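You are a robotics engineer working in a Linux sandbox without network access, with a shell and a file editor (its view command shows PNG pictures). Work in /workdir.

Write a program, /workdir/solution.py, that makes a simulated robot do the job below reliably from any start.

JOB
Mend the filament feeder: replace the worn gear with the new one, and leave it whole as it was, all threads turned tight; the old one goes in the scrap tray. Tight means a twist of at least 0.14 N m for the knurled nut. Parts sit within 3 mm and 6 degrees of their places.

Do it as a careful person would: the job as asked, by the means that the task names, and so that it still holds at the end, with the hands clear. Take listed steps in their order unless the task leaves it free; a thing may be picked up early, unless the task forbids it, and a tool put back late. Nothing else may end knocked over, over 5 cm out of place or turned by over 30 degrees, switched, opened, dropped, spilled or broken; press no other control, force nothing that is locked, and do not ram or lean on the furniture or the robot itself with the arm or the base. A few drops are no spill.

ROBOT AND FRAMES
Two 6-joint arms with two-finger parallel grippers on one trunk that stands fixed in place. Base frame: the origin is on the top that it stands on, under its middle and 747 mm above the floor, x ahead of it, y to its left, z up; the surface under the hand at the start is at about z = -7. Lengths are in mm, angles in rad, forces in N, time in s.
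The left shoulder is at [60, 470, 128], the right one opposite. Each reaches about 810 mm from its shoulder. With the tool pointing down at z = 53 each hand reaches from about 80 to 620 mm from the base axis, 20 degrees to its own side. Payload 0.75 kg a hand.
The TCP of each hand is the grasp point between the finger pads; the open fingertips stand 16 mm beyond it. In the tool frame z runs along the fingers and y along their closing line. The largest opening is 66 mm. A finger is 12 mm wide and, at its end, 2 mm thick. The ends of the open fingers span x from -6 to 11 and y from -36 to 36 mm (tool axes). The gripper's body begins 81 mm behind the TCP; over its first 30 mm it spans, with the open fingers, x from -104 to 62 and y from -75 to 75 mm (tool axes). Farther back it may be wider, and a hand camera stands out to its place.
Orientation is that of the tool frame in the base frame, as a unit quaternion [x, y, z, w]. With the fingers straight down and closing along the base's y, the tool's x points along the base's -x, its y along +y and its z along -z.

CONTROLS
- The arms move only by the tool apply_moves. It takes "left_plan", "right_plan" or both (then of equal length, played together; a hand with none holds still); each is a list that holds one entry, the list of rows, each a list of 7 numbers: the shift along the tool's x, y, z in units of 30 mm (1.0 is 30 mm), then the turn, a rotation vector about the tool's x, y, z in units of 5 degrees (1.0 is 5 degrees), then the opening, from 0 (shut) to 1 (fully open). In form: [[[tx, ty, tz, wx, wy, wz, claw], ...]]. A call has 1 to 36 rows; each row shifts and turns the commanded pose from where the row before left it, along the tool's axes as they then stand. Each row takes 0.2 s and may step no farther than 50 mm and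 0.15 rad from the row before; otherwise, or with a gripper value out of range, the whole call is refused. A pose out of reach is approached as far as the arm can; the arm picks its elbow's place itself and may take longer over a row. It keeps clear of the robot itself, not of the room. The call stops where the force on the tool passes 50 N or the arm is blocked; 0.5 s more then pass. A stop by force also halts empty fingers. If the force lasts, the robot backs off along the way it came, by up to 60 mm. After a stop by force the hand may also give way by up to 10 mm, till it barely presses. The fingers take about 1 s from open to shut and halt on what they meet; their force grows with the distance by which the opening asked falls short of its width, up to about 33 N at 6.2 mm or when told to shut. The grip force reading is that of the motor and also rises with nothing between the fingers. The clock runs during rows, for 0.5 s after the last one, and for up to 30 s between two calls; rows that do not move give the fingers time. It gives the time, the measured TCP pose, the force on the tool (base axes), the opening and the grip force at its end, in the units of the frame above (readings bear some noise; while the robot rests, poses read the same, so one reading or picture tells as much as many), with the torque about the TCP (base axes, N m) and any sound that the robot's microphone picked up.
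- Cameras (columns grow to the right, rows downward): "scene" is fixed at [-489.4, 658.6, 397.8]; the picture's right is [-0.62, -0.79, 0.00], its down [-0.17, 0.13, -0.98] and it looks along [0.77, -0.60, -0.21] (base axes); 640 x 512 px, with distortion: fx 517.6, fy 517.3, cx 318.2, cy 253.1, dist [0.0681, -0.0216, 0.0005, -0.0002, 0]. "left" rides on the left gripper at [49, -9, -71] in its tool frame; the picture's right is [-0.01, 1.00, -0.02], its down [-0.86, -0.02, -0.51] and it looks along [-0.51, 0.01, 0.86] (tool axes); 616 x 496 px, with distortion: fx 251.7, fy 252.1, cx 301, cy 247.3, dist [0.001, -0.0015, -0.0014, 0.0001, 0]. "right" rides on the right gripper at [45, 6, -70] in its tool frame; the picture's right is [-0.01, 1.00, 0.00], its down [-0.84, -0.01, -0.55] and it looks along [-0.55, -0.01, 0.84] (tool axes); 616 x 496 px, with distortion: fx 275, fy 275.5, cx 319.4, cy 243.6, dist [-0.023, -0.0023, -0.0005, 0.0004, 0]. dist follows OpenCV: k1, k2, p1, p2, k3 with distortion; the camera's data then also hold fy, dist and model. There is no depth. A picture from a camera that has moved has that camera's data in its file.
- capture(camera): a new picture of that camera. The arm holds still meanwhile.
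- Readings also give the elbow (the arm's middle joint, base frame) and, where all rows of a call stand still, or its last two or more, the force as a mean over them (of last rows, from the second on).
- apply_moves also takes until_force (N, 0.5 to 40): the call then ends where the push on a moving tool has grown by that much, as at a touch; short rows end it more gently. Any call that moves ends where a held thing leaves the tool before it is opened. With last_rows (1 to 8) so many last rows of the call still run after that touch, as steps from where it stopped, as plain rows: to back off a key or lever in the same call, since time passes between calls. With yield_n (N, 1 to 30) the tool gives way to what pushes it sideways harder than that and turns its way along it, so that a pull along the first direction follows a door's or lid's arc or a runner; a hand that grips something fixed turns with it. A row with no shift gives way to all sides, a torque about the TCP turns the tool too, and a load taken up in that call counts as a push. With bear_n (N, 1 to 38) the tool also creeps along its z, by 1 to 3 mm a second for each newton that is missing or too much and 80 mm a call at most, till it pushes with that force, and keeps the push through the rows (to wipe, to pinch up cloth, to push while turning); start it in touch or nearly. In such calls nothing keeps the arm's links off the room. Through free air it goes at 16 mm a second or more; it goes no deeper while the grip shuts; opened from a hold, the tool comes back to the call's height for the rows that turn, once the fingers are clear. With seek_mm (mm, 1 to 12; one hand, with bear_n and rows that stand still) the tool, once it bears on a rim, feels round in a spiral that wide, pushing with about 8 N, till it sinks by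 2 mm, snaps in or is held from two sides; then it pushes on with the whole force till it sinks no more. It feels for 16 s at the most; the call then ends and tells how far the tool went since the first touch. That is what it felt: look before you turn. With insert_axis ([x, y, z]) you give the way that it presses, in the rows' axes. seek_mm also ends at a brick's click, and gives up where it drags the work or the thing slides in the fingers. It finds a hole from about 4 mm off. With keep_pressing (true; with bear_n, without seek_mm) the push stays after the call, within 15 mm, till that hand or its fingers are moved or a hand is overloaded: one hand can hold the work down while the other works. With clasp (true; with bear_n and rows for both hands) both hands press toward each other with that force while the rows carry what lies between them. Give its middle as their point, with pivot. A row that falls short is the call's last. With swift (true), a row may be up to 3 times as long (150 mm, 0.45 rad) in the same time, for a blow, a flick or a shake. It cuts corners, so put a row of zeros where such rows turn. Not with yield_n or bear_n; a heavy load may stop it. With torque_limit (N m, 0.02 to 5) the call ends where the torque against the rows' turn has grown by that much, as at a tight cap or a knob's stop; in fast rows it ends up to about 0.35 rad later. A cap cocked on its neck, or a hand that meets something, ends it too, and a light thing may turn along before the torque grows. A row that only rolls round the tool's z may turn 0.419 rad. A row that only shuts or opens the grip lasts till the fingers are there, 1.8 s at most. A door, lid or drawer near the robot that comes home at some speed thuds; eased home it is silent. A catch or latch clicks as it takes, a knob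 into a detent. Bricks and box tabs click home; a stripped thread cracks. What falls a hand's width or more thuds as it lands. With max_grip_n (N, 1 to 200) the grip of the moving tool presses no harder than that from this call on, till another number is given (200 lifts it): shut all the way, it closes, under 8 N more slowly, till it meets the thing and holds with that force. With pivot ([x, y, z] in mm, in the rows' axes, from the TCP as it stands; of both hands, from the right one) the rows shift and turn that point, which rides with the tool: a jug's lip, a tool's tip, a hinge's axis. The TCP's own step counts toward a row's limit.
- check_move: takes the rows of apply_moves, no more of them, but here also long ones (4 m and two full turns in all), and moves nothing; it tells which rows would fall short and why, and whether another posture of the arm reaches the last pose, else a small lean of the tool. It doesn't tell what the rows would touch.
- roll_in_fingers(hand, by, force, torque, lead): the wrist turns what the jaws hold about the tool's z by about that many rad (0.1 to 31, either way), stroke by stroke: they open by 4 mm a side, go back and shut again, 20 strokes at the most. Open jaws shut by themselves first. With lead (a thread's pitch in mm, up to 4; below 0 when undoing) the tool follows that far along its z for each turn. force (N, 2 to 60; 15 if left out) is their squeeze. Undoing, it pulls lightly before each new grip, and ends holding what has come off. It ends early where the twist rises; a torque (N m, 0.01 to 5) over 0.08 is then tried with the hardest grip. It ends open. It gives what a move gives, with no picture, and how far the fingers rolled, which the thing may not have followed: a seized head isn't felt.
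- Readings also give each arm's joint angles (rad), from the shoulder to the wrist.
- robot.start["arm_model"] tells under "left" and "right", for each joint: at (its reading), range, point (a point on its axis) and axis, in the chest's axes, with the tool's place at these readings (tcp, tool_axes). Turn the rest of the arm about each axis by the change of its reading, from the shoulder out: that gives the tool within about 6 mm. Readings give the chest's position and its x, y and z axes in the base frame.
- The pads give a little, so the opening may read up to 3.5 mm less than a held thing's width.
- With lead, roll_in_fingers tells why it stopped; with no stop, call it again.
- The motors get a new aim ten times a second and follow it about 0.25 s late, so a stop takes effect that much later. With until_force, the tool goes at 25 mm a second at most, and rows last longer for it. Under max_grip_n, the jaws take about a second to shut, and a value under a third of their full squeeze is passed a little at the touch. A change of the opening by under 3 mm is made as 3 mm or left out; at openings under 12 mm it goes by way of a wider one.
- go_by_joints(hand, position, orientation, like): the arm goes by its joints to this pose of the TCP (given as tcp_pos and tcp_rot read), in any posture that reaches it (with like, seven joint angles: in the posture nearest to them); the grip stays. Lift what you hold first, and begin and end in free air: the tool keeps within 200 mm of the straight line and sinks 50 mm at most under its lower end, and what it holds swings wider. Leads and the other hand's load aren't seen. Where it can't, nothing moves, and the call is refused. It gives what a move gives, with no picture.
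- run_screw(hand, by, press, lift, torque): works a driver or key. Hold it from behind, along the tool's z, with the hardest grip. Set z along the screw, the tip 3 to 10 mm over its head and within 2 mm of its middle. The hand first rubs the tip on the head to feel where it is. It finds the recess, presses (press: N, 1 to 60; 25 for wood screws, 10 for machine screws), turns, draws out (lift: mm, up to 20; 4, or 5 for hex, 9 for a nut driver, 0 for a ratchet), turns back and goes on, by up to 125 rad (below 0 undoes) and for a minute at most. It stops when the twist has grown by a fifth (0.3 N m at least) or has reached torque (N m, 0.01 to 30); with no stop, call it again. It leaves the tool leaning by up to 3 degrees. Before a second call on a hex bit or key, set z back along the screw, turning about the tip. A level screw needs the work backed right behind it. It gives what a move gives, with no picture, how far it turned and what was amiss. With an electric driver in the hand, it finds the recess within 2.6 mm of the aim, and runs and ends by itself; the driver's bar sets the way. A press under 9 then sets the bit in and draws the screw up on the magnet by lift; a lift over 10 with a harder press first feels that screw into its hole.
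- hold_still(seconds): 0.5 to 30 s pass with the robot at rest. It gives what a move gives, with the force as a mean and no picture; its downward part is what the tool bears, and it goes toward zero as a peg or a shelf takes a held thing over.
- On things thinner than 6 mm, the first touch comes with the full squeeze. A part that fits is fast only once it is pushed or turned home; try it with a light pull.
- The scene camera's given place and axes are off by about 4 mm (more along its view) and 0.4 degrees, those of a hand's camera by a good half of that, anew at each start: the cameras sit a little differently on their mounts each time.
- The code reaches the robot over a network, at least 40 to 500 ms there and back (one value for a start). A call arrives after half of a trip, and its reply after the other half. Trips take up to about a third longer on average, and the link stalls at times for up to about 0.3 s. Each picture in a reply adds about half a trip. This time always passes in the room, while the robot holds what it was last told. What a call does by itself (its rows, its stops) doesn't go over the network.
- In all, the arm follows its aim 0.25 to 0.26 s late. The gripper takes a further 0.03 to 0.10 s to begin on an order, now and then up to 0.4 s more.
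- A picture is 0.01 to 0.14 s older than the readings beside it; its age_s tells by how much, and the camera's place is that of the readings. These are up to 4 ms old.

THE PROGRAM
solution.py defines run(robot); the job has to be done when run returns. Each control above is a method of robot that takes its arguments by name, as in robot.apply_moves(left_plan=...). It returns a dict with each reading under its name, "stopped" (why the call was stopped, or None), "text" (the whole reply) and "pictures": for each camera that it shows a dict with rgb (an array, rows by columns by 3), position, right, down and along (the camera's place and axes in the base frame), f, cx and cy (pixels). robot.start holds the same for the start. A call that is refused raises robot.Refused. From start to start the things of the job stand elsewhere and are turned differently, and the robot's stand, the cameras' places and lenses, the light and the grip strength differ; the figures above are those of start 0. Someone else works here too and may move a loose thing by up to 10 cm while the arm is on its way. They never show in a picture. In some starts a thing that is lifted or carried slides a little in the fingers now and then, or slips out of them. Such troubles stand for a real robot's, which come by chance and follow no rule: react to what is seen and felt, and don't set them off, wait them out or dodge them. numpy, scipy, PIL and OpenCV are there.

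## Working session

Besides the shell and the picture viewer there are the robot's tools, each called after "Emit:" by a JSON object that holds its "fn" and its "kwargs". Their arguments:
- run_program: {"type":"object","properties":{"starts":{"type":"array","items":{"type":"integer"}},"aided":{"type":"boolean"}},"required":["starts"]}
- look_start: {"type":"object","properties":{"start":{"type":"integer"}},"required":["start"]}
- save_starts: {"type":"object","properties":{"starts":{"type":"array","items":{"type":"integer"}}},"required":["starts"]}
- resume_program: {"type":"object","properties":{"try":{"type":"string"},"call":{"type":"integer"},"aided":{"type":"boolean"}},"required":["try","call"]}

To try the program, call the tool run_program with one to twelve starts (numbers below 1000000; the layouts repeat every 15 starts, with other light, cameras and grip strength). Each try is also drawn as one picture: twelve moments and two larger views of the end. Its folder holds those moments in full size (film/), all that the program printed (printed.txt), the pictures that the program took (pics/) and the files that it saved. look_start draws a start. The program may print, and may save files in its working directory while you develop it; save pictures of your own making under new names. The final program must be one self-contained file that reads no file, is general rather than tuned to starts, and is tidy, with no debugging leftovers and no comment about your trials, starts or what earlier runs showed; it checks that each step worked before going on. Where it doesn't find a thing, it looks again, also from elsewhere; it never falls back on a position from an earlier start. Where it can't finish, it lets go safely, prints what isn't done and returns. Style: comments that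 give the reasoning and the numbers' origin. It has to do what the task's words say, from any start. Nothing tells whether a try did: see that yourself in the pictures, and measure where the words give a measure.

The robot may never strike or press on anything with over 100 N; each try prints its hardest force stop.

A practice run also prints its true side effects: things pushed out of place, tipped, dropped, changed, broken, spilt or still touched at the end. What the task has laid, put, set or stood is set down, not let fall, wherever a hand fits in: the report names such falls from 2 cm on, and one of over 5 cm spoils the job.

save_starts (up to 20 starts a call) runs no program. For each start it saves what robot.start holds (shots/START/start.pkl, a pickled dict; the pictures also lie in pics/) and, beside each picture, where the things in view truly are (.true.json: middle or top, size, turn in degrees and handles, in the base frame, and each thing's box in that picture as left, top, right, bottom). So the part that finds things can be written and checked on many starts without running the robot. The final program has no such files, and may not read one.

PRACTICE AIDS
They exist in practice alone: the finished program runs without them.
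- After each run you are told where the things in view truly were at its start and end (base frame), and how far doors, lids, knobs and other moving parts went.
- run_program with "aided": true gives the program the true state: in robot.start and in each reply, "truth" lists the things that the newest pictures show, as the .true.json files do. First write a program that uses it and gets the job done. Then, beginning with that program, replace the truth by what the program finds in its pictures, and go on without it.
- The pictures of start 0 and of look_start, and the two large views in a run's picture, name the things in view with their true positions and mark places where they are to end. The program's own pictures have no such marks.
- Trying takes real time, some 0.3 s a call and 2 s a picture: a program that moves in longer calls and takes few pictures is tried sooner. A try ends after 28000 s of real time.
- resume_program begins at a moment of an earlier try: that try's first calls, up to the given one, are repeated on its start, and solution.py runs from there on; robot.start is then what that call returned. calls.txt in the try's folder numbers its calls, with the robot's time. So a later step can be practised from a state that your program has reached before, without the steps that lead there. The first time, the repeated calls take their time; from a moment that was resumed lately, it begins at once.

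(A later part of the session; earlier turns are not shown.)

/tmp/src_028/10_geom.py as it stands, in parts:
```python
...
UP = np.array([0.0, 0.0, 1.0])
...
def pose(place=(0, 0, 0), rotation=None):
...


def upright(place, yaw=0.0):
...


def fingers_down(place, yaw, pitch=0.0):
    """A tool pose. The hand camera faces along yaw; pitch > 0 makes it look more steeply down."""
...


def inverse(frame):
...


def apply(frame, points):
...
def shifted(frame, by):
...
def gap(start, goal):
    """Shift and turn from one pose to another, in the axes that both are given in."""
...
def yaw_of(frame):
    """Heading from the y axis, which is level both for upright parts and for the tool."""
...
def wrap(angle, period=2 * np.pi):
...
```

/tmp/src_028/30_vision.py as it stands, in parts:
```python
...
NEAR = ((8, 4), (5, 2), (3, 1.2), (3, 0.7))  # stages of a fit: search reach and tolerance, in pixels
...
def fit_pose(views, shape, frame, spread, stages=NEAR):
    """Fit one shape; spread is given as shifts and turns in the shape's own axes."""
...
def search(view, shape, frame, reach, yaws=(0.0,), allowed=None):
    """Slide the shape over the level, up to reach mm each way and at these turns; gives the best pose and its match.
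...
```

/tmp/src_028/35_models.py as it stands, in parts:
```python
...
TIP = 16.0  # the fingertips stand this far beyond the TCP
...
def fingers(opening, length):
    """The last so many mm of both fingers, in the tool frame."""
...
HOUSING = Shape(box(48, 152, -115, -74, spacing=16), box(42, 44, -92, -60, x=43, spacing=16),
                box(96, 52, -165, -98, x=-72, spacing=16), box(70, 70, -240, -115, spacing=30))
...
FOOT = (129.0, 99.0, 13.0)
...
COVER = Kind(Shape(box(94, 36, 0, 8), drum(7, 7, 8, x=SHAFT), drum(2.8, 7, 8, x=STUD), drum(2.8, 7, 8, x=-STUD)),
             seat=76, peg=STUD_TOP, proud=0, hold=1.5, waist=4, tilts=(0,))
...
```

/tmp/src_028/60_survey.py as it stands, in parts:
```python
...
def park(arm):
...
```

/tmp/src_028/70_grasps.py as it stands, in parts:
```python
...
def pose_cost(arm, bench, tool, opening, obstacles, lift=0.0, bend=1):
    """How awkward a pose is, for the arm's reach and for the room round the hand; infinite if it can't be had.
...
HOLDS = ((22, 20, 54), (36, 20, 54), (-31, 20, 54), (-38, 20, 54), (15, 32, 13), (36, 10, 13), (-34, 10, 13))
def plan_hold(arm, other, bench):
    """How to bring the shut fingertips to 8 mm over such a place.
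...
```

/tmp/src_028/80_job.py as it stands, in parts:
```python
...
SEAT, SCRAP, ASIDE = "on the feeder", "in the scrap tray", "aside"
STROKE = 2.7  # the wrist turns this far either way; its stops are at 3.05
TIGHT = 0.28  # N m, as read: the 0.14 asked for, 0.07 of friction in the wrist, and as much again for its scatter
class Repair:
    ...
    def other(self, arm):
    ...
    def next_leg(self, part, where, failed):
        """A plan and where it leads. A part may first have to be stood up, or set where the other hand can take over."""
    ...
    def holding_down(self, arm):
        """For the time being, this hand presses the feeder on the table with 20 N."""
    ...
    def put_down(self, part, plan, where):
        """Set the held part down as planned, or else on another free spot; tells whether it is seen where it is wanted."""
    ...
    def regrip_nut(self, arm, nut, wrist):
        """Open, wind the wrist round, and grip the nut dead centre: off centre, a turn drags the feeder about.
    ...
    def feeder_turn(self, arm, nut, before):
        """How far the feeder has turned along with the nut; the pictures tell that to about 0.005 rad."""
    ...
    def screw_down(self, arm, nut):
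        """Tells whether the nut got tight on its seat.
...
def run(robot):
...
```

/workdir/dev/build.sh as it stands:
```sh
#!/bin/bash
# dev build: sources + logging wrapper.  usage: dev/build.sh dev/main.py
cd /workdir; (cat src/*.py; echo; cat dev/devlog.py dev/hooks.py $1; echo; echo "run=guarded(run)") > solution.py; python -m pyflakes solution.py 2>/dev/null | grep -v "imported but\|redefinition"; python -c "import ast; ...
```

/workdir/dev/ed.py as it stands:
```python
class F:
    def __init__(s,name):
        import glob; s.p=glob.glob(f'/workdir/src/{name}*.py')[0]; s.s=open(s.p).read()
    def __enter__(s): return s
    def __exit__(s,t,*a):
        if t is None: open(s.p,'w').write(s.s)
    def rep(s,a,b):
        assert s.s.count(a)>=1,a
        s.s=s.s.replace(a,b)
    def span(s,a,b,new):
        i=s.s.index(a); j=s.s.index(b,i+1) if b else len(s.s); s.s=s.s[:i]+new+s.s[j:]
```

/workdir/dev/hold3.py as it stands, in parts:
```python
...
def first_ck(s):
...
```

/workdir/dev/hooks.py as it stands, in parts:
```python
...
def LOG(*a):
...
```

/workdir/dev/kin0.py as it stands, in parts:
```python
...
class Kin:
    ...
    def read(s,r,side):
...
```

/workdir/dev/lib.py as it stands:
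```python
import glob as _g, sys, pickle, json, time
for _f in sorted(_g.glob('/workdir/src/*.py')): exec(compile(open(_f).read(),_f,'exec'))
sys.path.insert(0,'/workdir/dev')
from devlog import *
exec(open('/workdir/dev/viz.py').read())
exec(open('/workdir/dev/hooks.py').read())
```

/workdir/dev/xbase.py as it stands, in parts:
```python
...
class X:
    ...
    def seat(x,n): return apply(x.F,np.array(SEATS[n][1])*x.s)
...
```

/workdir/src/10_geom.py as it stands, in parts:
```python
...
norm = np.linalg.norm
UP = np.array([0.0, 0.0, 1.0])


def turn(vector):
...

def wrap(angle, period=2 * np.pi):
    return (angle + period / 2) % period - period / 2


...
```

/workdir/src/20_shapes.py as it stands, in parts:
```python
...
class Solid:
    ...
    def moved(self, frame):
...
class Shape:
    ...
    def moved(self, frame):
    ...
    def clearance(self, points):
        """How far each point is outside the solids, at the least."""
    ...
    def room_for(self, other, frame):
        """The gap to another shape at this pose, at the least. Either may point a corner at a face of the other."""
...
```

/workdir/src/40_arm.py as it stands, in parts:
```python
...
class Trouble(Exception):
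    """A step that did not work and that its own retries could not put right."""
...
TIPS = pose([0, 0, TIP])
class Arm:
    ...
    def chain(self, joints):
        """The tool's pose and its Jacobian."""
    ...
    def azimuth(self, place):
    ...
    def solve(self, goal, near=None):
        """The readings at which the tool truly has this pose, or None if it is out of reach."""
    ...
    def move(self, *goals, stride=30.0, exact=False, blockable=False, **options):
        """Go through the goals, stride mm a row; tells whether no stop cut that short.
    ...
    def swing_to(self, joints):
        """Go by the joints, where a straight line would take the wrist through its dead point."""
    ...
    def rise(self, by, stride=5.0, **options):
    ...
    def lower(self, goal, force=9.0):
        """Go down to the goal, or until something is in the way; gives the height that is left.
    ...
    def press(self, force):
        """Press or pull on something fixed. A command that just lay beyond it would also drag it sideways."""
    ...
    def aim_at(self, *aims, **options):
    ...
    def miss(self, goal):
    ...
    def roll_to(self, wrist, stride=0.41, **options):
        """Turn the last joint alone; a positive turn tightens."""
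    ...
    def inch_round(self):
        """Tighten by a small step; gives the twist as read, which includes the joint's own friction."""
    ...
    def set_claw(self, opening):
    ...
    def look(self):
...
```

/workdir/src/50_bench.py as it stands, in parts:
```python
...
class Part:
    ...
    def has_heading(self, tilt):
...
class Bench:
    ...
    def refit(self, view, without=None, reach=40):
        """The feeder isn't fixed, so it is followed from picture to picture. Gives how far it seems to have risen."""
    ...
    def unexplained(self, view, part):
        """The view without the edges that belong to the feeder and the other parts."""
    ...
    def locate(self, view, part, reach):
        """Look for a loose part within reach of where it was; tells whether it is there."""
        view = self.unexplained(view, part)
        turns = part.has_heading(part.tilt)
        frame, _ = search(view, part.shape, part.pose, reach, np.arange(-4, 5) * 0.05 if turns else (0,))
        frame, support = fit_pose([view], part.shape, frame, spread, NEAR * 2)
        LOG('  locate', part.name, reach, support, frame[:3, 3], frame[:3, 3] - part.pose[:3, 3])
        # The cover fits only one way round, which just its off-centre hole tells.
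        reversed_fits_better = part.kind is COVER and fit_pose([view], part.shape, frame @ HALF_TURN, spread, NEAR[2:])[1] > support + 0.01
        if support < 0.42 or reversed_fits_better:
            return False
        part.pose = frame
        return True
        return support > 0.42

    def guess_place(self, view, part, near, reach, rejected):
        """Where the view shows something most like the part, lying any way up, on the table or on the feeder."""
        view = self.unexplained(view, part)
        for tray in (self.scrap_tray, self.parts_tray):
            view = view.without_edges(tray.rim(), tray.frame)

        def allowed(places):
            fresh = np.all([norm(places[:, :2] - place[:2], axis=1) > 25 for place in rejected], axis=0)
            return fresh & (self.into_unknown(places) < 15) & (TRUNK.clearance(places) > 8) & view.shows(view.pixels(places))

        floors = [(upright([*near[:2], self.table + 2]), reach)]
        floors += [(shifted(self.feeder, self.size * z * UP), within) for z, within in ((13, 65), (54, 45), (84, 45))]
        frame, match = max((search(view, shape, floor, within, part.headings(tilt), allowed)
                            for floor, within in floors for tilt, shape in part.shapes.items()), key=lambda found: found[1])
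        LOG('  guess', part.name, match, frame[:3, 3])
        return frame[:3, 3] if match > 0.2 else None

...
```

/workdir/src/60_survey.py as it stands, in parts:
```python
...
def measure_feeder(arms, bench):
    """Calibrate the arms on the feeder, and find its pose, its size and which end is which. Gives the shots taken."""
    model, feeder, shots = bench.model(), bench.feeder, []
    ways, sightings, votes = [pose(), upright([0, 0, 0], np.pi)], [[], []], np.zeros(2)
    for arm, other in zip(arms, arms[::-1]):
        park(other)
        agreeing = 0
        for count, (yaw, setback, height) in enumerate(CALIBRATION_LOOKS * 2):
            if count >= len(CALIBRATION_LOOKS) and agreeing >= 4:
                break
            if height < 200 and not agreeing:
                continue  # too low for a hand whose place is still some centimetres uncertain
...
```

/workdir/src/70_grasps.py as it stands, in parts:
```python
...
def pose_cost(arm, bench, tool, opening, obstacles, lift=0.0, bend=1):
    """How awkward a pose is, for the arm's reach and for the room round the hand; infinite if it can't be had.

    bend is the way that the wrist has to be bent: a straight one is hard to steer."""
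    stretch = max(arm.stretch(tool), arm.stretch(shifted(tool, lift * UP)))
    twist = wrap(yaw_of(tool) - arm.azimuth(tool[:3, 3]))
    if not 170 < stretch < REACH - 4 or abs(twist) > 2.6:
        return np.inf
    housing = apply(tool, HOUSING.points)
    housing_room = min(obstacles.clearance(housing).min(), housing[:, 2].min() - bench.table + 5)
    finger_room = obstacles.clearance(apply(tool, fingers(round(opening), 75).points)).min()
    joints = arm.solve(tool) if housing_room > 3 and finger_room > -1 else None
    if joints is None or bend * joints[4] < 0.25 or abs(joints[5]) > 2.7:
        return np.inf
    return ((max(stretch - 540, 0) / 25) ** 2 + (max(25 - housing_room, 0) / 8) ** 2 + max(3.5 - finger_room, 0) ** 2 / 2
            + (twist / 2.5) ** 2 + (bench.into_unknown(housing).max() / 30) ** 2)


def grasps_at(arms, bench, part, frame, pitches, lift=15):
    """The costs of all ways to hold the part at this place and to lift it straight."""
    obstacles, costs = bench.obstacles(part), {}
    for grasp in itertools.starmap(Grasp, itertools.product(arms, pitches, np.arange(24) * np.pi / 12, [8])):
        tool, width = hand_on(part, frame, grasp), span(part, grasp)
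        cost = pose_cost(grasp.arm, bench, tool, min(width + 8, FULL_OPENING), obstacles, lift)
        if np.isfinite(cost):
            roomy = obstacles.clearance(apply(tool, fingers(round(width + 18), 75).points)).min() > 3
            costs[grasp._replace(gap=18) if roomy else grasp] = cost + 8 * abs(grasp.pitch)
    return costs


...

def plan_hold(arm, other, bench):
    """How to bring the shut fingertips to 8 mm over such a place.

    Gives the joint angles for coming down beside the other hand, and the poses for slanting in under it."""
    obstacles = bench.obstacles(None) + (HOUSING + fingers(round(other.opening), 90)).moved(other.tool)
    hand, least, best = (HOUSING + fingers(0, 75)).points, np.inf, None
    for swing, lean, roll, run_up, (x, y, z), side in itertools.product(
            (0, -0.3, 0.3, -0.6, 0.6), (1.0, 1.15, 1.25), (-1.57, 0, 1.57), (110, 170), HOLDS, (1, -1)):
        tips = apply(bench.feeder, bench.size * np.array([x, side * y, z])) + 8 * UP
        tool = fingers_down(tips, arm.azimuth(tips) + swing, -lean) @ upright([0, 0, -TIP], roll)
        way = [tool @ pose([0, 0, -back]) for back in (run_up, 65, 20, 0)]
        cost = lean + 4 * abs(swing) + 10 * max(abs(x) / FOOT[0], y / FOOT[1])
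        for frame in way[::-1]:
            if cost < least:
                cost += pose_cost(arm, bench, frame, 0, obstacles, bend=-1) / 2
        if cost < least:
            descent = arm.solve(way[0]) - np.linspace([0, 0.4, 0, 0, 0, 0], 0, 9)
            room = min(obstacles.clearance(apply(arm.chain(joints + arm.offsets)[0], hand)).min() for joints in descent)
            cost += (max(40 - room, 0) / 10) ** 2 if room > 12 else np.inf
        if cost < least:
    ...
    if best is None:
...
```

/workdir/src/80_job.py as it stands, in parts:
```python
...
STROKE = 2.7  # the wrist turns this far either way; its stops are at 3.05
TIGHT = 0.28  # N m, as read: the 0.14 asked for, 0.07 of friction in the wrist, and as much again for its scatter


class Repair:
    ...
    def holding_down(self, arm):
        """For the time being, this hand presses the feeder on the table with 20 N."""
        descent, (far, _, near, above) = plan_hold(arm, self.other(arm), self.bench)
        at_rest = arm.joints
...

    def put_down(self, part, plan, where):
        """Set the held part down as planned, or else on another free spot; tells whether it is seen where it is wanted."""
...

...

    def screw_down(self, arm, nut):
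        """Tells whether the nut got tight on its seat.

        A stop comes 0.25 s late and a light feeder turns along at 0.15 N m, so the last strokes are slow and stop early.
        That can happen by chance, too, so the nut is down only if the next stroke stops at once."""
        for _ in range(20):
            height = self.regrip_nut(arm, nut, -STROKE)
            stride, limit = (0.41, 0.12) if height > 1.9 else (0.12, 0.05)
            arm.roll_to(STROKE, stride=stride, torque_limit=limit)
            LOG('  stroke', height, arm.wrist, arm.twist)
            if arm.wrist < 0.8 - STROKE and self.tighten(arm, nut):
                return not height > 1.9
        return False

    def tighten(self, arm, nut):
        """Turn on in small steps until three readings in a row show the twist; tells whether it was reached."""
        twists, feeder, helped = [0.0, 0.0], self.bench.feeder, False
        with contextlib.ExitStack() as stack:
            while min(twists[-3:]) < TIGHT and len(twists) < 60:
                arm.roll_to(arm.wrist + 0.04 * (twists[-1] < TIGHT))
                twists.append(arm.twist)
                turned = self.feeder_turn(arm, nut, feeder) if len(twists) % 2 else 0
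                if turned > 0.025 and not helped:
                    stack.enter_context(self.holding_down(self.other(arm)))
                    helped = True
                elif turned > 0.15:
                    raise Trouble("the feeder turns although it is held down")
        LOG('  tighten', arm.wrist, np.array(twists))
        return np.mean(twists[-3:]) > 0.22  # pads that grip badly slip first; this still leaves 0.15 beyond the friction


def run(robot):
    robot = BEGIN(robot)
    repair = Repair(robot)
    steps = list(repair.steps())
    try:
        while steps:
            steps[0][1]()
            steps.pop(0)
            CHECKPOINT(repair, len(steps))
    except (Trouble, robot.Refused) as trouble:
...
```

```bash
cd /workdir && python - <<'E'
exec(open('dev/ed.py').read())
with F('10') as f:
    f.rep('''def wrap(angle, period=2 * np.pi):
    return (angle + period / 2) % period - period / 2
''','''def wrap(angle):
    return (angle + np.pi) % (2 * np.pi) - np.pi
''')
    f.rep('''UP = np.array([0.0, 0.0, 1.0])
''','''UP = np.array([0.0, 0.0, 1.0])
HALF_TURN = np.diag([-1.0, -1, 1, 1])
''')
with F('60') as f:
    f.rep('[pose(), upright([0, 0, 0], np.pi)]','[pose(), HALF_TURN]')
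with F('50') as f:
    f.span('''        view = self.unexplained(view, part)
        turns = part.has_heading(part.tilt)''','''    def guess_place''','''        view, turns = self.unexplained(view, part), part.has_heading(part.tilt)
        spread = [3, 3, 1.5, 0, 0, 0.1 * turns]
        frame, _ = search(view, part.shape, part.pose, reach, np.arange(-4, 5) * 0.05 if turns else (0,))
        frame, support = fit_pose([view], part.shape, frame, spread, NEAR * 2)
        LOG('  locate', part.name, reach, support, frame[:3, 3], frame[:3, 3] - part.pose[:3, 3])
        if support < 0.42:
            return False
        # The cover fits only one way round, and just its off-centre hole tells which.
        if part.kind is COVER and fit_pose([view], part.shape, frame @ HALF_TURN, spread, NEAR[2:])[1] > support + 0.01:
            return False
        part.pose = frame
        return True

''')
with F('70') as f:
    f.rep('''    housing_room = min(obstacles.clearance(housing).min(), housing[:, 2].min() - bench.table + 5)
    finger_room = obstacles.clearance(apply(tool, fingers(round(opening), 75).points)).min()
''','''    housing_room = min(obstacles.room_for(HOUSING, tool), housing[:, 2].min() - bench.table + 5)
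    finger_room = obstacles.room_for(fingers(round(opening), 75), tool)
''')
    f.rep('obstacles.clearance(apply(tool, fingers(round(width + 18), 75).points)).min() > 3','obstacles.room_for(fingers(round(width + 18), 75), tool) > 3')
    f.span('def plan_hold(',None,'''def plan_hold(arm, other, bench, missed):
    """How to bring the shut fingertips to 8 mm over such a place, other than those that they have missed.

    Gives the place, the joint angles for coming down beside the other hand, and the poses for slanting in under it."""
    obstacles = bench.obstacles(None) + (HOUSING + fingers(round(other.opening), 90)).moved(other.tool)
    holds = [(x, side * y, z) for x, y, z in HOLDS for side in (1, -1) if (x, side * y, z) not in missed]
    hand, least, best = HOUSING + fingers(0, 75), np.inf, None
    for swing, lean, roll, run_up, hold in itertools.product(
            (0, -0.3, 0.3, -0.6, 0.6), (1.0, 1.15, 1.25), (-1.57, 0, 1.57), (110, 170), holds):
        tips = apply(bench.feeder, bench.size * np.array(hold)) + 8 * UP
        tool = fingers_down(tips, arm.azimuth(tips) + swing, -lean) @ upright([0, 0, -TIP], roll)
        way = [tool @ pose([0, 0, -back]) for back in (run_up, 65, 20, 0)]
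        cost = lean + 4 * abs(swing) + 10 * np.abs(np.divide(hold, FOOT)[:2]).max()
        for frame in way[::-1]:
            if cost < least:
                cost += pose_cost(arm, bench, frame, 0, obstacles, bend=-1) / 2
                cost += max(6 - obstacles.room_for(fingers(0, 75), frame), 0) ** 2 / 8  # it goes in blind, some 3 mm off
        if cost < least:
            descent = arm.solve(way[0]) - np.linspace([0, 0.4, 0, 0, 0, 0], 0, 9)
            room = min(obstacles.room_for(hand, arm.chain(joints + arm.offsets)[0]) for joints in descent)
            cost += (max(40 - room, 0) / 10) ** 2 if room > 12 else np.inf
        if cost < least:
            least, best = cost, (hold, descent, way)
    if best is None:
        raise Trouble("there is no room to hold the feeder down")
    LOG('  hold', least, best[0], arm.solve(best[2][-1]), min(obstacles.room_for(fingers(0, 75), frame) for frame in best[2]))
    return best


''')
with F('80') as f:
    f.rep('''TIGHT = 0.28  # N m, as read: the 0.14 asked for, 0.07 of friction in the wrist, and as much again for its scatter
''','''TIGHT = 0.14  # N m, as the job asks
TWIST_ERROR = 0.02  # of a mean of three readings, once the wrist's friction is taken off
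''')
    f.span('''        descent, (far, _, near, above) = plan_hold''','''    def put_down(''','''        at_rest, missed = arm.joints, []
        arm.set_claw(0)
        for _ in range(3):
            hold, descent, (far, _, near, above) = plan_hold(arm, self.other(arm), self.bench, missed)
            arm.swing_to(descent[0])
            came_down = np.abs(arm.joints - descent[0]).max() < 0.05 and arm.aim_at(*descent[1:])
            try:
                if came_down and self.bear_down(arm, near, above):
                    yield
                    return
            finally:
                if came_down:
                    arm.press(0 * UP)
                    arm.rise(8, stride=3.0)
                    arm.move(far, stride=10.0, exact=True)
                arm.aim_at(*np.linspace(arm.joints, descent[0], 7)[1:])
                arm.swing_to(at_rest)
                park(arm)
            missed.append(hold)
            self.bench.refit(self.other(arm).look())
        raise Trouble("the feeder could not be held down")

    def bear_down(self, arm, near, above):
        """Slant in and press on what lies 8 mm lower; tells whether the fingertips stay on that."""
        if not (arm.move(near, stride=10.0, exact=True) and arm.move(above, stride=3.0, exact=True)):
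            return False
        arm.lower(shifted(above, -14 * UP))
        for force in (10, 20, 20):
            arm.press(-force * UP)
            if arm.miss(above)[2] > 15:
                LOG('  hold MISSED', arm.miss(above)[:3])
                return False
        LOG('  holding', apply(inverse(self.bench.feeder), (arm.tool @ TIPS)[:3, 3]), arm.force)
        return True

''')
    f.span('''    def screw_down(self''','''def run(robot)''','''    def screw_down(self, arm, nut):
        """Tells whether the nut got tight on its seat.

        A stop comes 0.25 s late and a light feeder turns along at 0.15 N m, so the last strokes are slow and stop early.
        That can happen by chance, too, so the nut is down only if the next stroke stops at once."""
        friction = np.mean([arm.inch_round() for _ in range(7)][1:])  # with open fingers
        margin, feeder = 3 * TWIST_ERROR, self.bench.feeder
        for _ in range(20):
            height = self.regrip_nut(arm, nut, -STROKE)
            if abs(gap(feeder, self.bench.feeder)[5]) > 0.22:
                raise Trouble(f"the feeder turns along with the {nut.name}")
            stride, limit = (0.41, 0.12) if height > 1.9 else (0.12, 0.05)
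            with contextlib.suppress(Slip):  # the fingers may work their way off it
                arm.roll_to(STROKE, stride=stride, torque_limit=limit)
                LOG('  stroke', height, arm.wrist, arm.twist)
                twist = self.tighten(arm, nut, friction) if arm.wrist < 0.8 - STROKE else 0
                if twist > TIGHT + margin:
                    return not height > 1.9
                if twist > TIGHT:  # pads that grip badly allow no more; each time that it is reached leaves less doubt
                    margin -= TWIST_ERROR
        return False

    def tighten(self, arm, nut, friction):
        """Turn on in small steps, to well over the twist asked for; gives the twist that was reached."""
        twists, reached, feeder, helped = [], 0.0, self.bench.feeder, False
        with contextlib.ExitStack() as stack:
            while reached < TIGHT + 6 * TWIST_ERROR and len(twists) < 30:
                twists.append(arm.inch_round() - friction)
                reached = max(reached, sum(twists[-3:]) / 3)
                turned = self.feeder_turn(arm, nut, feeder) if len(twists) % 2 else 0
                if turned > 0.1 or turned > 0.025 and reached > TIGHT + 3 * TWIST_ERROR:
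                    break
                if turned > 0.025 and not helped:
                    with contextlib.suppress(Trouble):  # the twist may yet be reached without it
                        stack.enter_context(self.holding_down(self.other(arm)))
                    helped = True
        LOG('  tighten', friction, reached, arm.wrist, np.array(twists))
        return reached


''')
E
dev/build.sh; cat dev/hold3.py; grep -n "wrap(.*,.*pi" src/*.py
```

```text
exec(open('/workdir/dev/lib.py').read())
import glob,re,io
def first_ck(s):
    for d in sorted(glob.glob(f'/workdir/runs/*_start{s}'))[::-1]:
        for f in glob.glob(d+'/ck*.pkl'):
            if int(re.findall(r'ck(\d+)',f)[0])<80 and 'calibrated' in open(d+'/out.txt').read():
                D=pickle.load(open(f,'rb'))
                if not isinstance(D['poses'][0],tuple): D['poses']=[(p,0) for p in D['poses']]; D['bench']['unknown']=np.zeros(GRID.shape[:2])
                D['poses'][-1]=(None,0)
                pickle.dump(D,open(f'/tmp/ck{s}.pkl','wb')); return restore(None,f'../../tmp/ck{s}.pkl')[0]
class N: n=''
_R[0]=N
if __name__=='__main__':
  for s in map(int,sys.argv[1:]):
    rp=first_ck(s)
    if rp is None: print(s,'none'); continue
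    b=rp.bench; out=[]; t=time.time()
    def test(arm,tool,op):
        j=arm.solve(tool)
        if j is None: return out.append('unreach')
        arm.joints,arm.opening=j,op; _OUT[0]=io.StringIO()
        try: plan_hold(rp.other(arm),arm,b); out.append(_OUT[0].getvalue().split()[1])
        except Trouble: out.append('NONE')
        _OUT[0]=None
    p,_=rp.next_leg(b.knob,ASIDE,[]); test(p.start.arm,hand_on(b.knob,b.seat_of(b.knob),p.start),26); b.knob.pose=p.target
    for nut in b.nuts:
        p,_=rp.next_leg(nut,ASIDE,[]); a=p.start.arm; pl=b.seat_of(nut)[:3,3]+20*UP
        for w in(-2.2,2.5): test(a,fingers_down(pl,a.azimuth(pl)-w),20)
    print(s,out,round(time.time()-t),flush=True)
```

```bash
cd /workdir && sed -i "s/plan_hold(rp.other(arm),arm,b); out.append(_OUT\[0\].getvalue().split()\[1\])/plan_hold(rp.other(arm),arm,b,[]); w=_OUT[0].getvalue().split(); out.append(w[1]+'|'+w[-1])/" dev/hold3.py && cat > dev/plan4.py <<'E'
# nominal sequence of plans, with the symmetric clearance and without
__name__='x'; exec(open('/workdir/dev/hold3.py').read())
sym=Shape.room_for
for s in map(int,sys.argv[1:]):
    for f in (sym,lambda s,o,fr:s.clearance(apply(fr,o.points)).min()):
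        Shape.room_for=f; rp=first_ck(s); b=rp.bench; out=[]; t=time.time()
        for part,where in [(b.knob,ASIDE),(b.nuts[0],ASIDE),(b.nuts[1],ASIDE),(b.cover,ASIDE),(b.worn,SCRAP),(b.new,SEAT),(b.cover,SEAT),(b.nuts[0],SEAT),(b.nuts[1],SEAT),(b.knob,SEAT)]:
            for _ in range(3):
                p,leg=rp.next_leg(part,where,[]); out.append(f'{p.start.arm.side[0]}{p.cost:.1f}'+'*'*(leg is not where))
                part.pose=None if leg is SEAT else upright(p.target[:3,3],yaw_of(p.target)+p.end.turn-p.start.turn)
                if leg is where: break
        print(s,*out,round(time.time()-t),flush=True)
E
(python dev/plan4.py 0 1 2 3 4 5 6 7 > /tmp/p1.txt 2>&1 &  python dev/plan4.py 8 9 10 11 12 13 14 > /tmp/p2.txt 2>&1; wait); cat /tmp/p1.txt /tmp/p2.txt
```

```text
Still running in the background as job /tmp/bash_jobs.1000/3098b6167065 (pid 7707).
```

```bash
cat /tmp/p1.txt /tmp/p2.txt; top -bn1 | head -12; echo $OMP_NUM_THREADS $OPENBLAS_NUM_THREADS
```

```text
0 r0.1 r0.2 r0.3 r1.0 r0.3 l4.6 r0.3 r0.1 r0.0 r0.0 66
0 r0.1 r0.2 r0.3 r1.0 r0.3 l4.6 r0.3 r0.1 r0.0 r0.0 80
1 l0.0 l0.4 l0.4 l2.1 l0.0 r2.0 l0.0 l0.0 l0.0 l0.0 81
1 l0.0 l0.4 r0.3 l0.9 l0.0 r2.0 l0.0 l0.0 r0.1 l0.0 72
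2 r0.1 r0.1 l0.5 r1.9 r0.3 l3.5 r0.2 r0.0 l0.2 r0.1 80
2 r0.1 r0.1 l0.5 r1.9 r0.3 l3.5 r0.2 r0.0 l0.1 r0.1 80
3 l0.0 l0.4 l0.4 r1.2 r0.4 l0.7 r0.4 l0.0 l0.0 l0.0 102
3 l0.0 l0.4 r0.3 l1.0 r0.4 l0.7 l0.2 l0.0 r0.0 l0.0 75
4 l0.0 l0.2 l0.3 l0.7 l0.1 l4.6 l0.0 l0.0 l0.0 l0.0 67
8 r0.1 r0.3 r0.6 r2.3 r0.6 r0.7 r0.2 r0.0 r0.0 r0.1 89
8 r0.1 r0.3 r0.6 r2.3 r0.6 r0.7 r0.2 r0.0 r0.0 r0.1 103
9 r0.0 r0.0 r0.3 r2.4 r0.3 r4.8 r0.3 r0.0 r0.0 r0.0 73
9 r0.0 r0.0 r0.3 r2.4 r0.3 r4.8 r0.3 r0.0 r0.0 r0.0 72
10 r0.0 r0.4 l0.2 r1.0 r0.0 l1.6 r0.0 r0.0 l0.0 r0.0 72
10 r0.0 r0.4 l0.2 r1.0 r0.0 l1.6 r0.0 r0.0 l0.0 r0.0 85
11 l0.0 l0.4 l0.4 l1.0 r2.1 l0.6 l0.0 l0.0 l0.0 l0.0 90
11 l0.0 l0.4 l0.4 l1.0 r2.1 l0.6 l0.0 l0.0 l0.0 l0.0 99
top - 05:37:41 up  8:02,  0 users,  load average: 3.90, 3.58, 2.17
Tasks: 91 total, 3 running, 88 sleep, 0 d-sleep, 0 stopped, 0 zombie
%Cpu(s):100.0 us,  0.0 sy,  0.0 ni,  0.0 id,  0.0 wa,  0.0 hi,  0.0 si,  0.0 st 
MiB Mem :   3983.7 total,   3473.3 free,    469.1 used,    279.7 buff/cache     
MiB Swap:      0.0 total,      0.0 free,      0.0 used.   3514.7 avail Mem 

  PID USER      PR  NI    VIRT    RES    SHR S  %CPU  %MEM     TIME+ COMMAND
 7713 agent     20   0  513144 114620  51888 R 106.6   2.8  12:01.60 python3.13
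 7712 agent     20   0  512652 114416  51928 R  92.1   2.8  11:59.24 python3.13
  445 root      20   0   22596  16900   5556 S   9.7   0.4   2:59.71 python3.13
    1 root      10 -10   66084  13668  10084 S   0.0   0.3   1:46.13 process_a+
    2 root      20   0       0      0      0 S   0.0   0.0   0:00.00 kthreadd
```

```bash
kill -- -$(cat /tmp/bash_jobs.1000/3098b6167065/pid); cd /workdir; export OMP_NUM_THREADS=1 OPENBLAS_NUM_THREADS=1; (timeout 500 python dev/hold3.py 0 1 2 3 4 5 6 7 > /tmp/p1.txt 2>&1 &  timeout 500 python dev/hold3.py 8 9 10 11 12 13 14 > /tmp/p2.txt 2>&1; wait); cat /tmp/p1.txt /tmp/p2.txt
```

```text
0 ['5.74|4.45', '5.74|4.45', '5.74|4.45', '6.67|4.45', '6.75|4.45'] 14
1 ['8.72|3.57', '7.93|3.9', '7.93|3.9', '9.42|3.9', '8.91|3.57'] 16
2 ['8.42|2.47', '7.91|2.47', '7.91|2.47', '5.47|5.63', '5.47|5.63'] 15
3 ['6.54|7.12', '5.7|5.0', '6.72|5.69', '6.02|5.69', '5.81|5.0'] 16
4 ['6.76|3.52', '6.76|3.52', '6.76|3.52', '9.55|3.52', '10.26|3.52'] 16
5 ['10.18|2.46', '11.72|2.46', '14.37|0.71', '10.18|2.46', '10.18|2.46'] 14
6 ['6.08|6.11', '6.68|5.28', '6.18|4.01', '7.64|7.1', '8.07|5.28'] 16
7 ['5.53|5.69', '6.68|5.69', '6.54|5.69', '4.07|5.49', '4.21|5.49'] 12
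8 ['4.42|6.11', '5.84|6.11', '5.32|6.11', '4.27|7.15', '4.37|6.11'] 10
9 ['7.65|3.24', '7.1|3.24', '7.1|3.24', '9.74|4.67', '9.67|4.67'] 16
10 ['6.56|3.83', '6.56|3.83', '6.56|3.83', '8.99|4.26', '8.99|4.26'] 16
11 ['8.21|3.4', '14.52|1.18', '12.04|3.65', '8.11|3.4', '8.11|3.4'] 15
12 ['8.0|3.22', '6.91|4.72', '6.91|4.72', '8.88|3.51', '8.91|4.05'] 16
13 ['12.38|3.04', '13.52|3.04', '14.44|0.34', '11.16|0.71', '11.16|0.71'] 15
14 ['14.31|1.22', '9.86|2.16', '9.86|2.16', '15.58|1.22', '14.02|0.71'] 15
```

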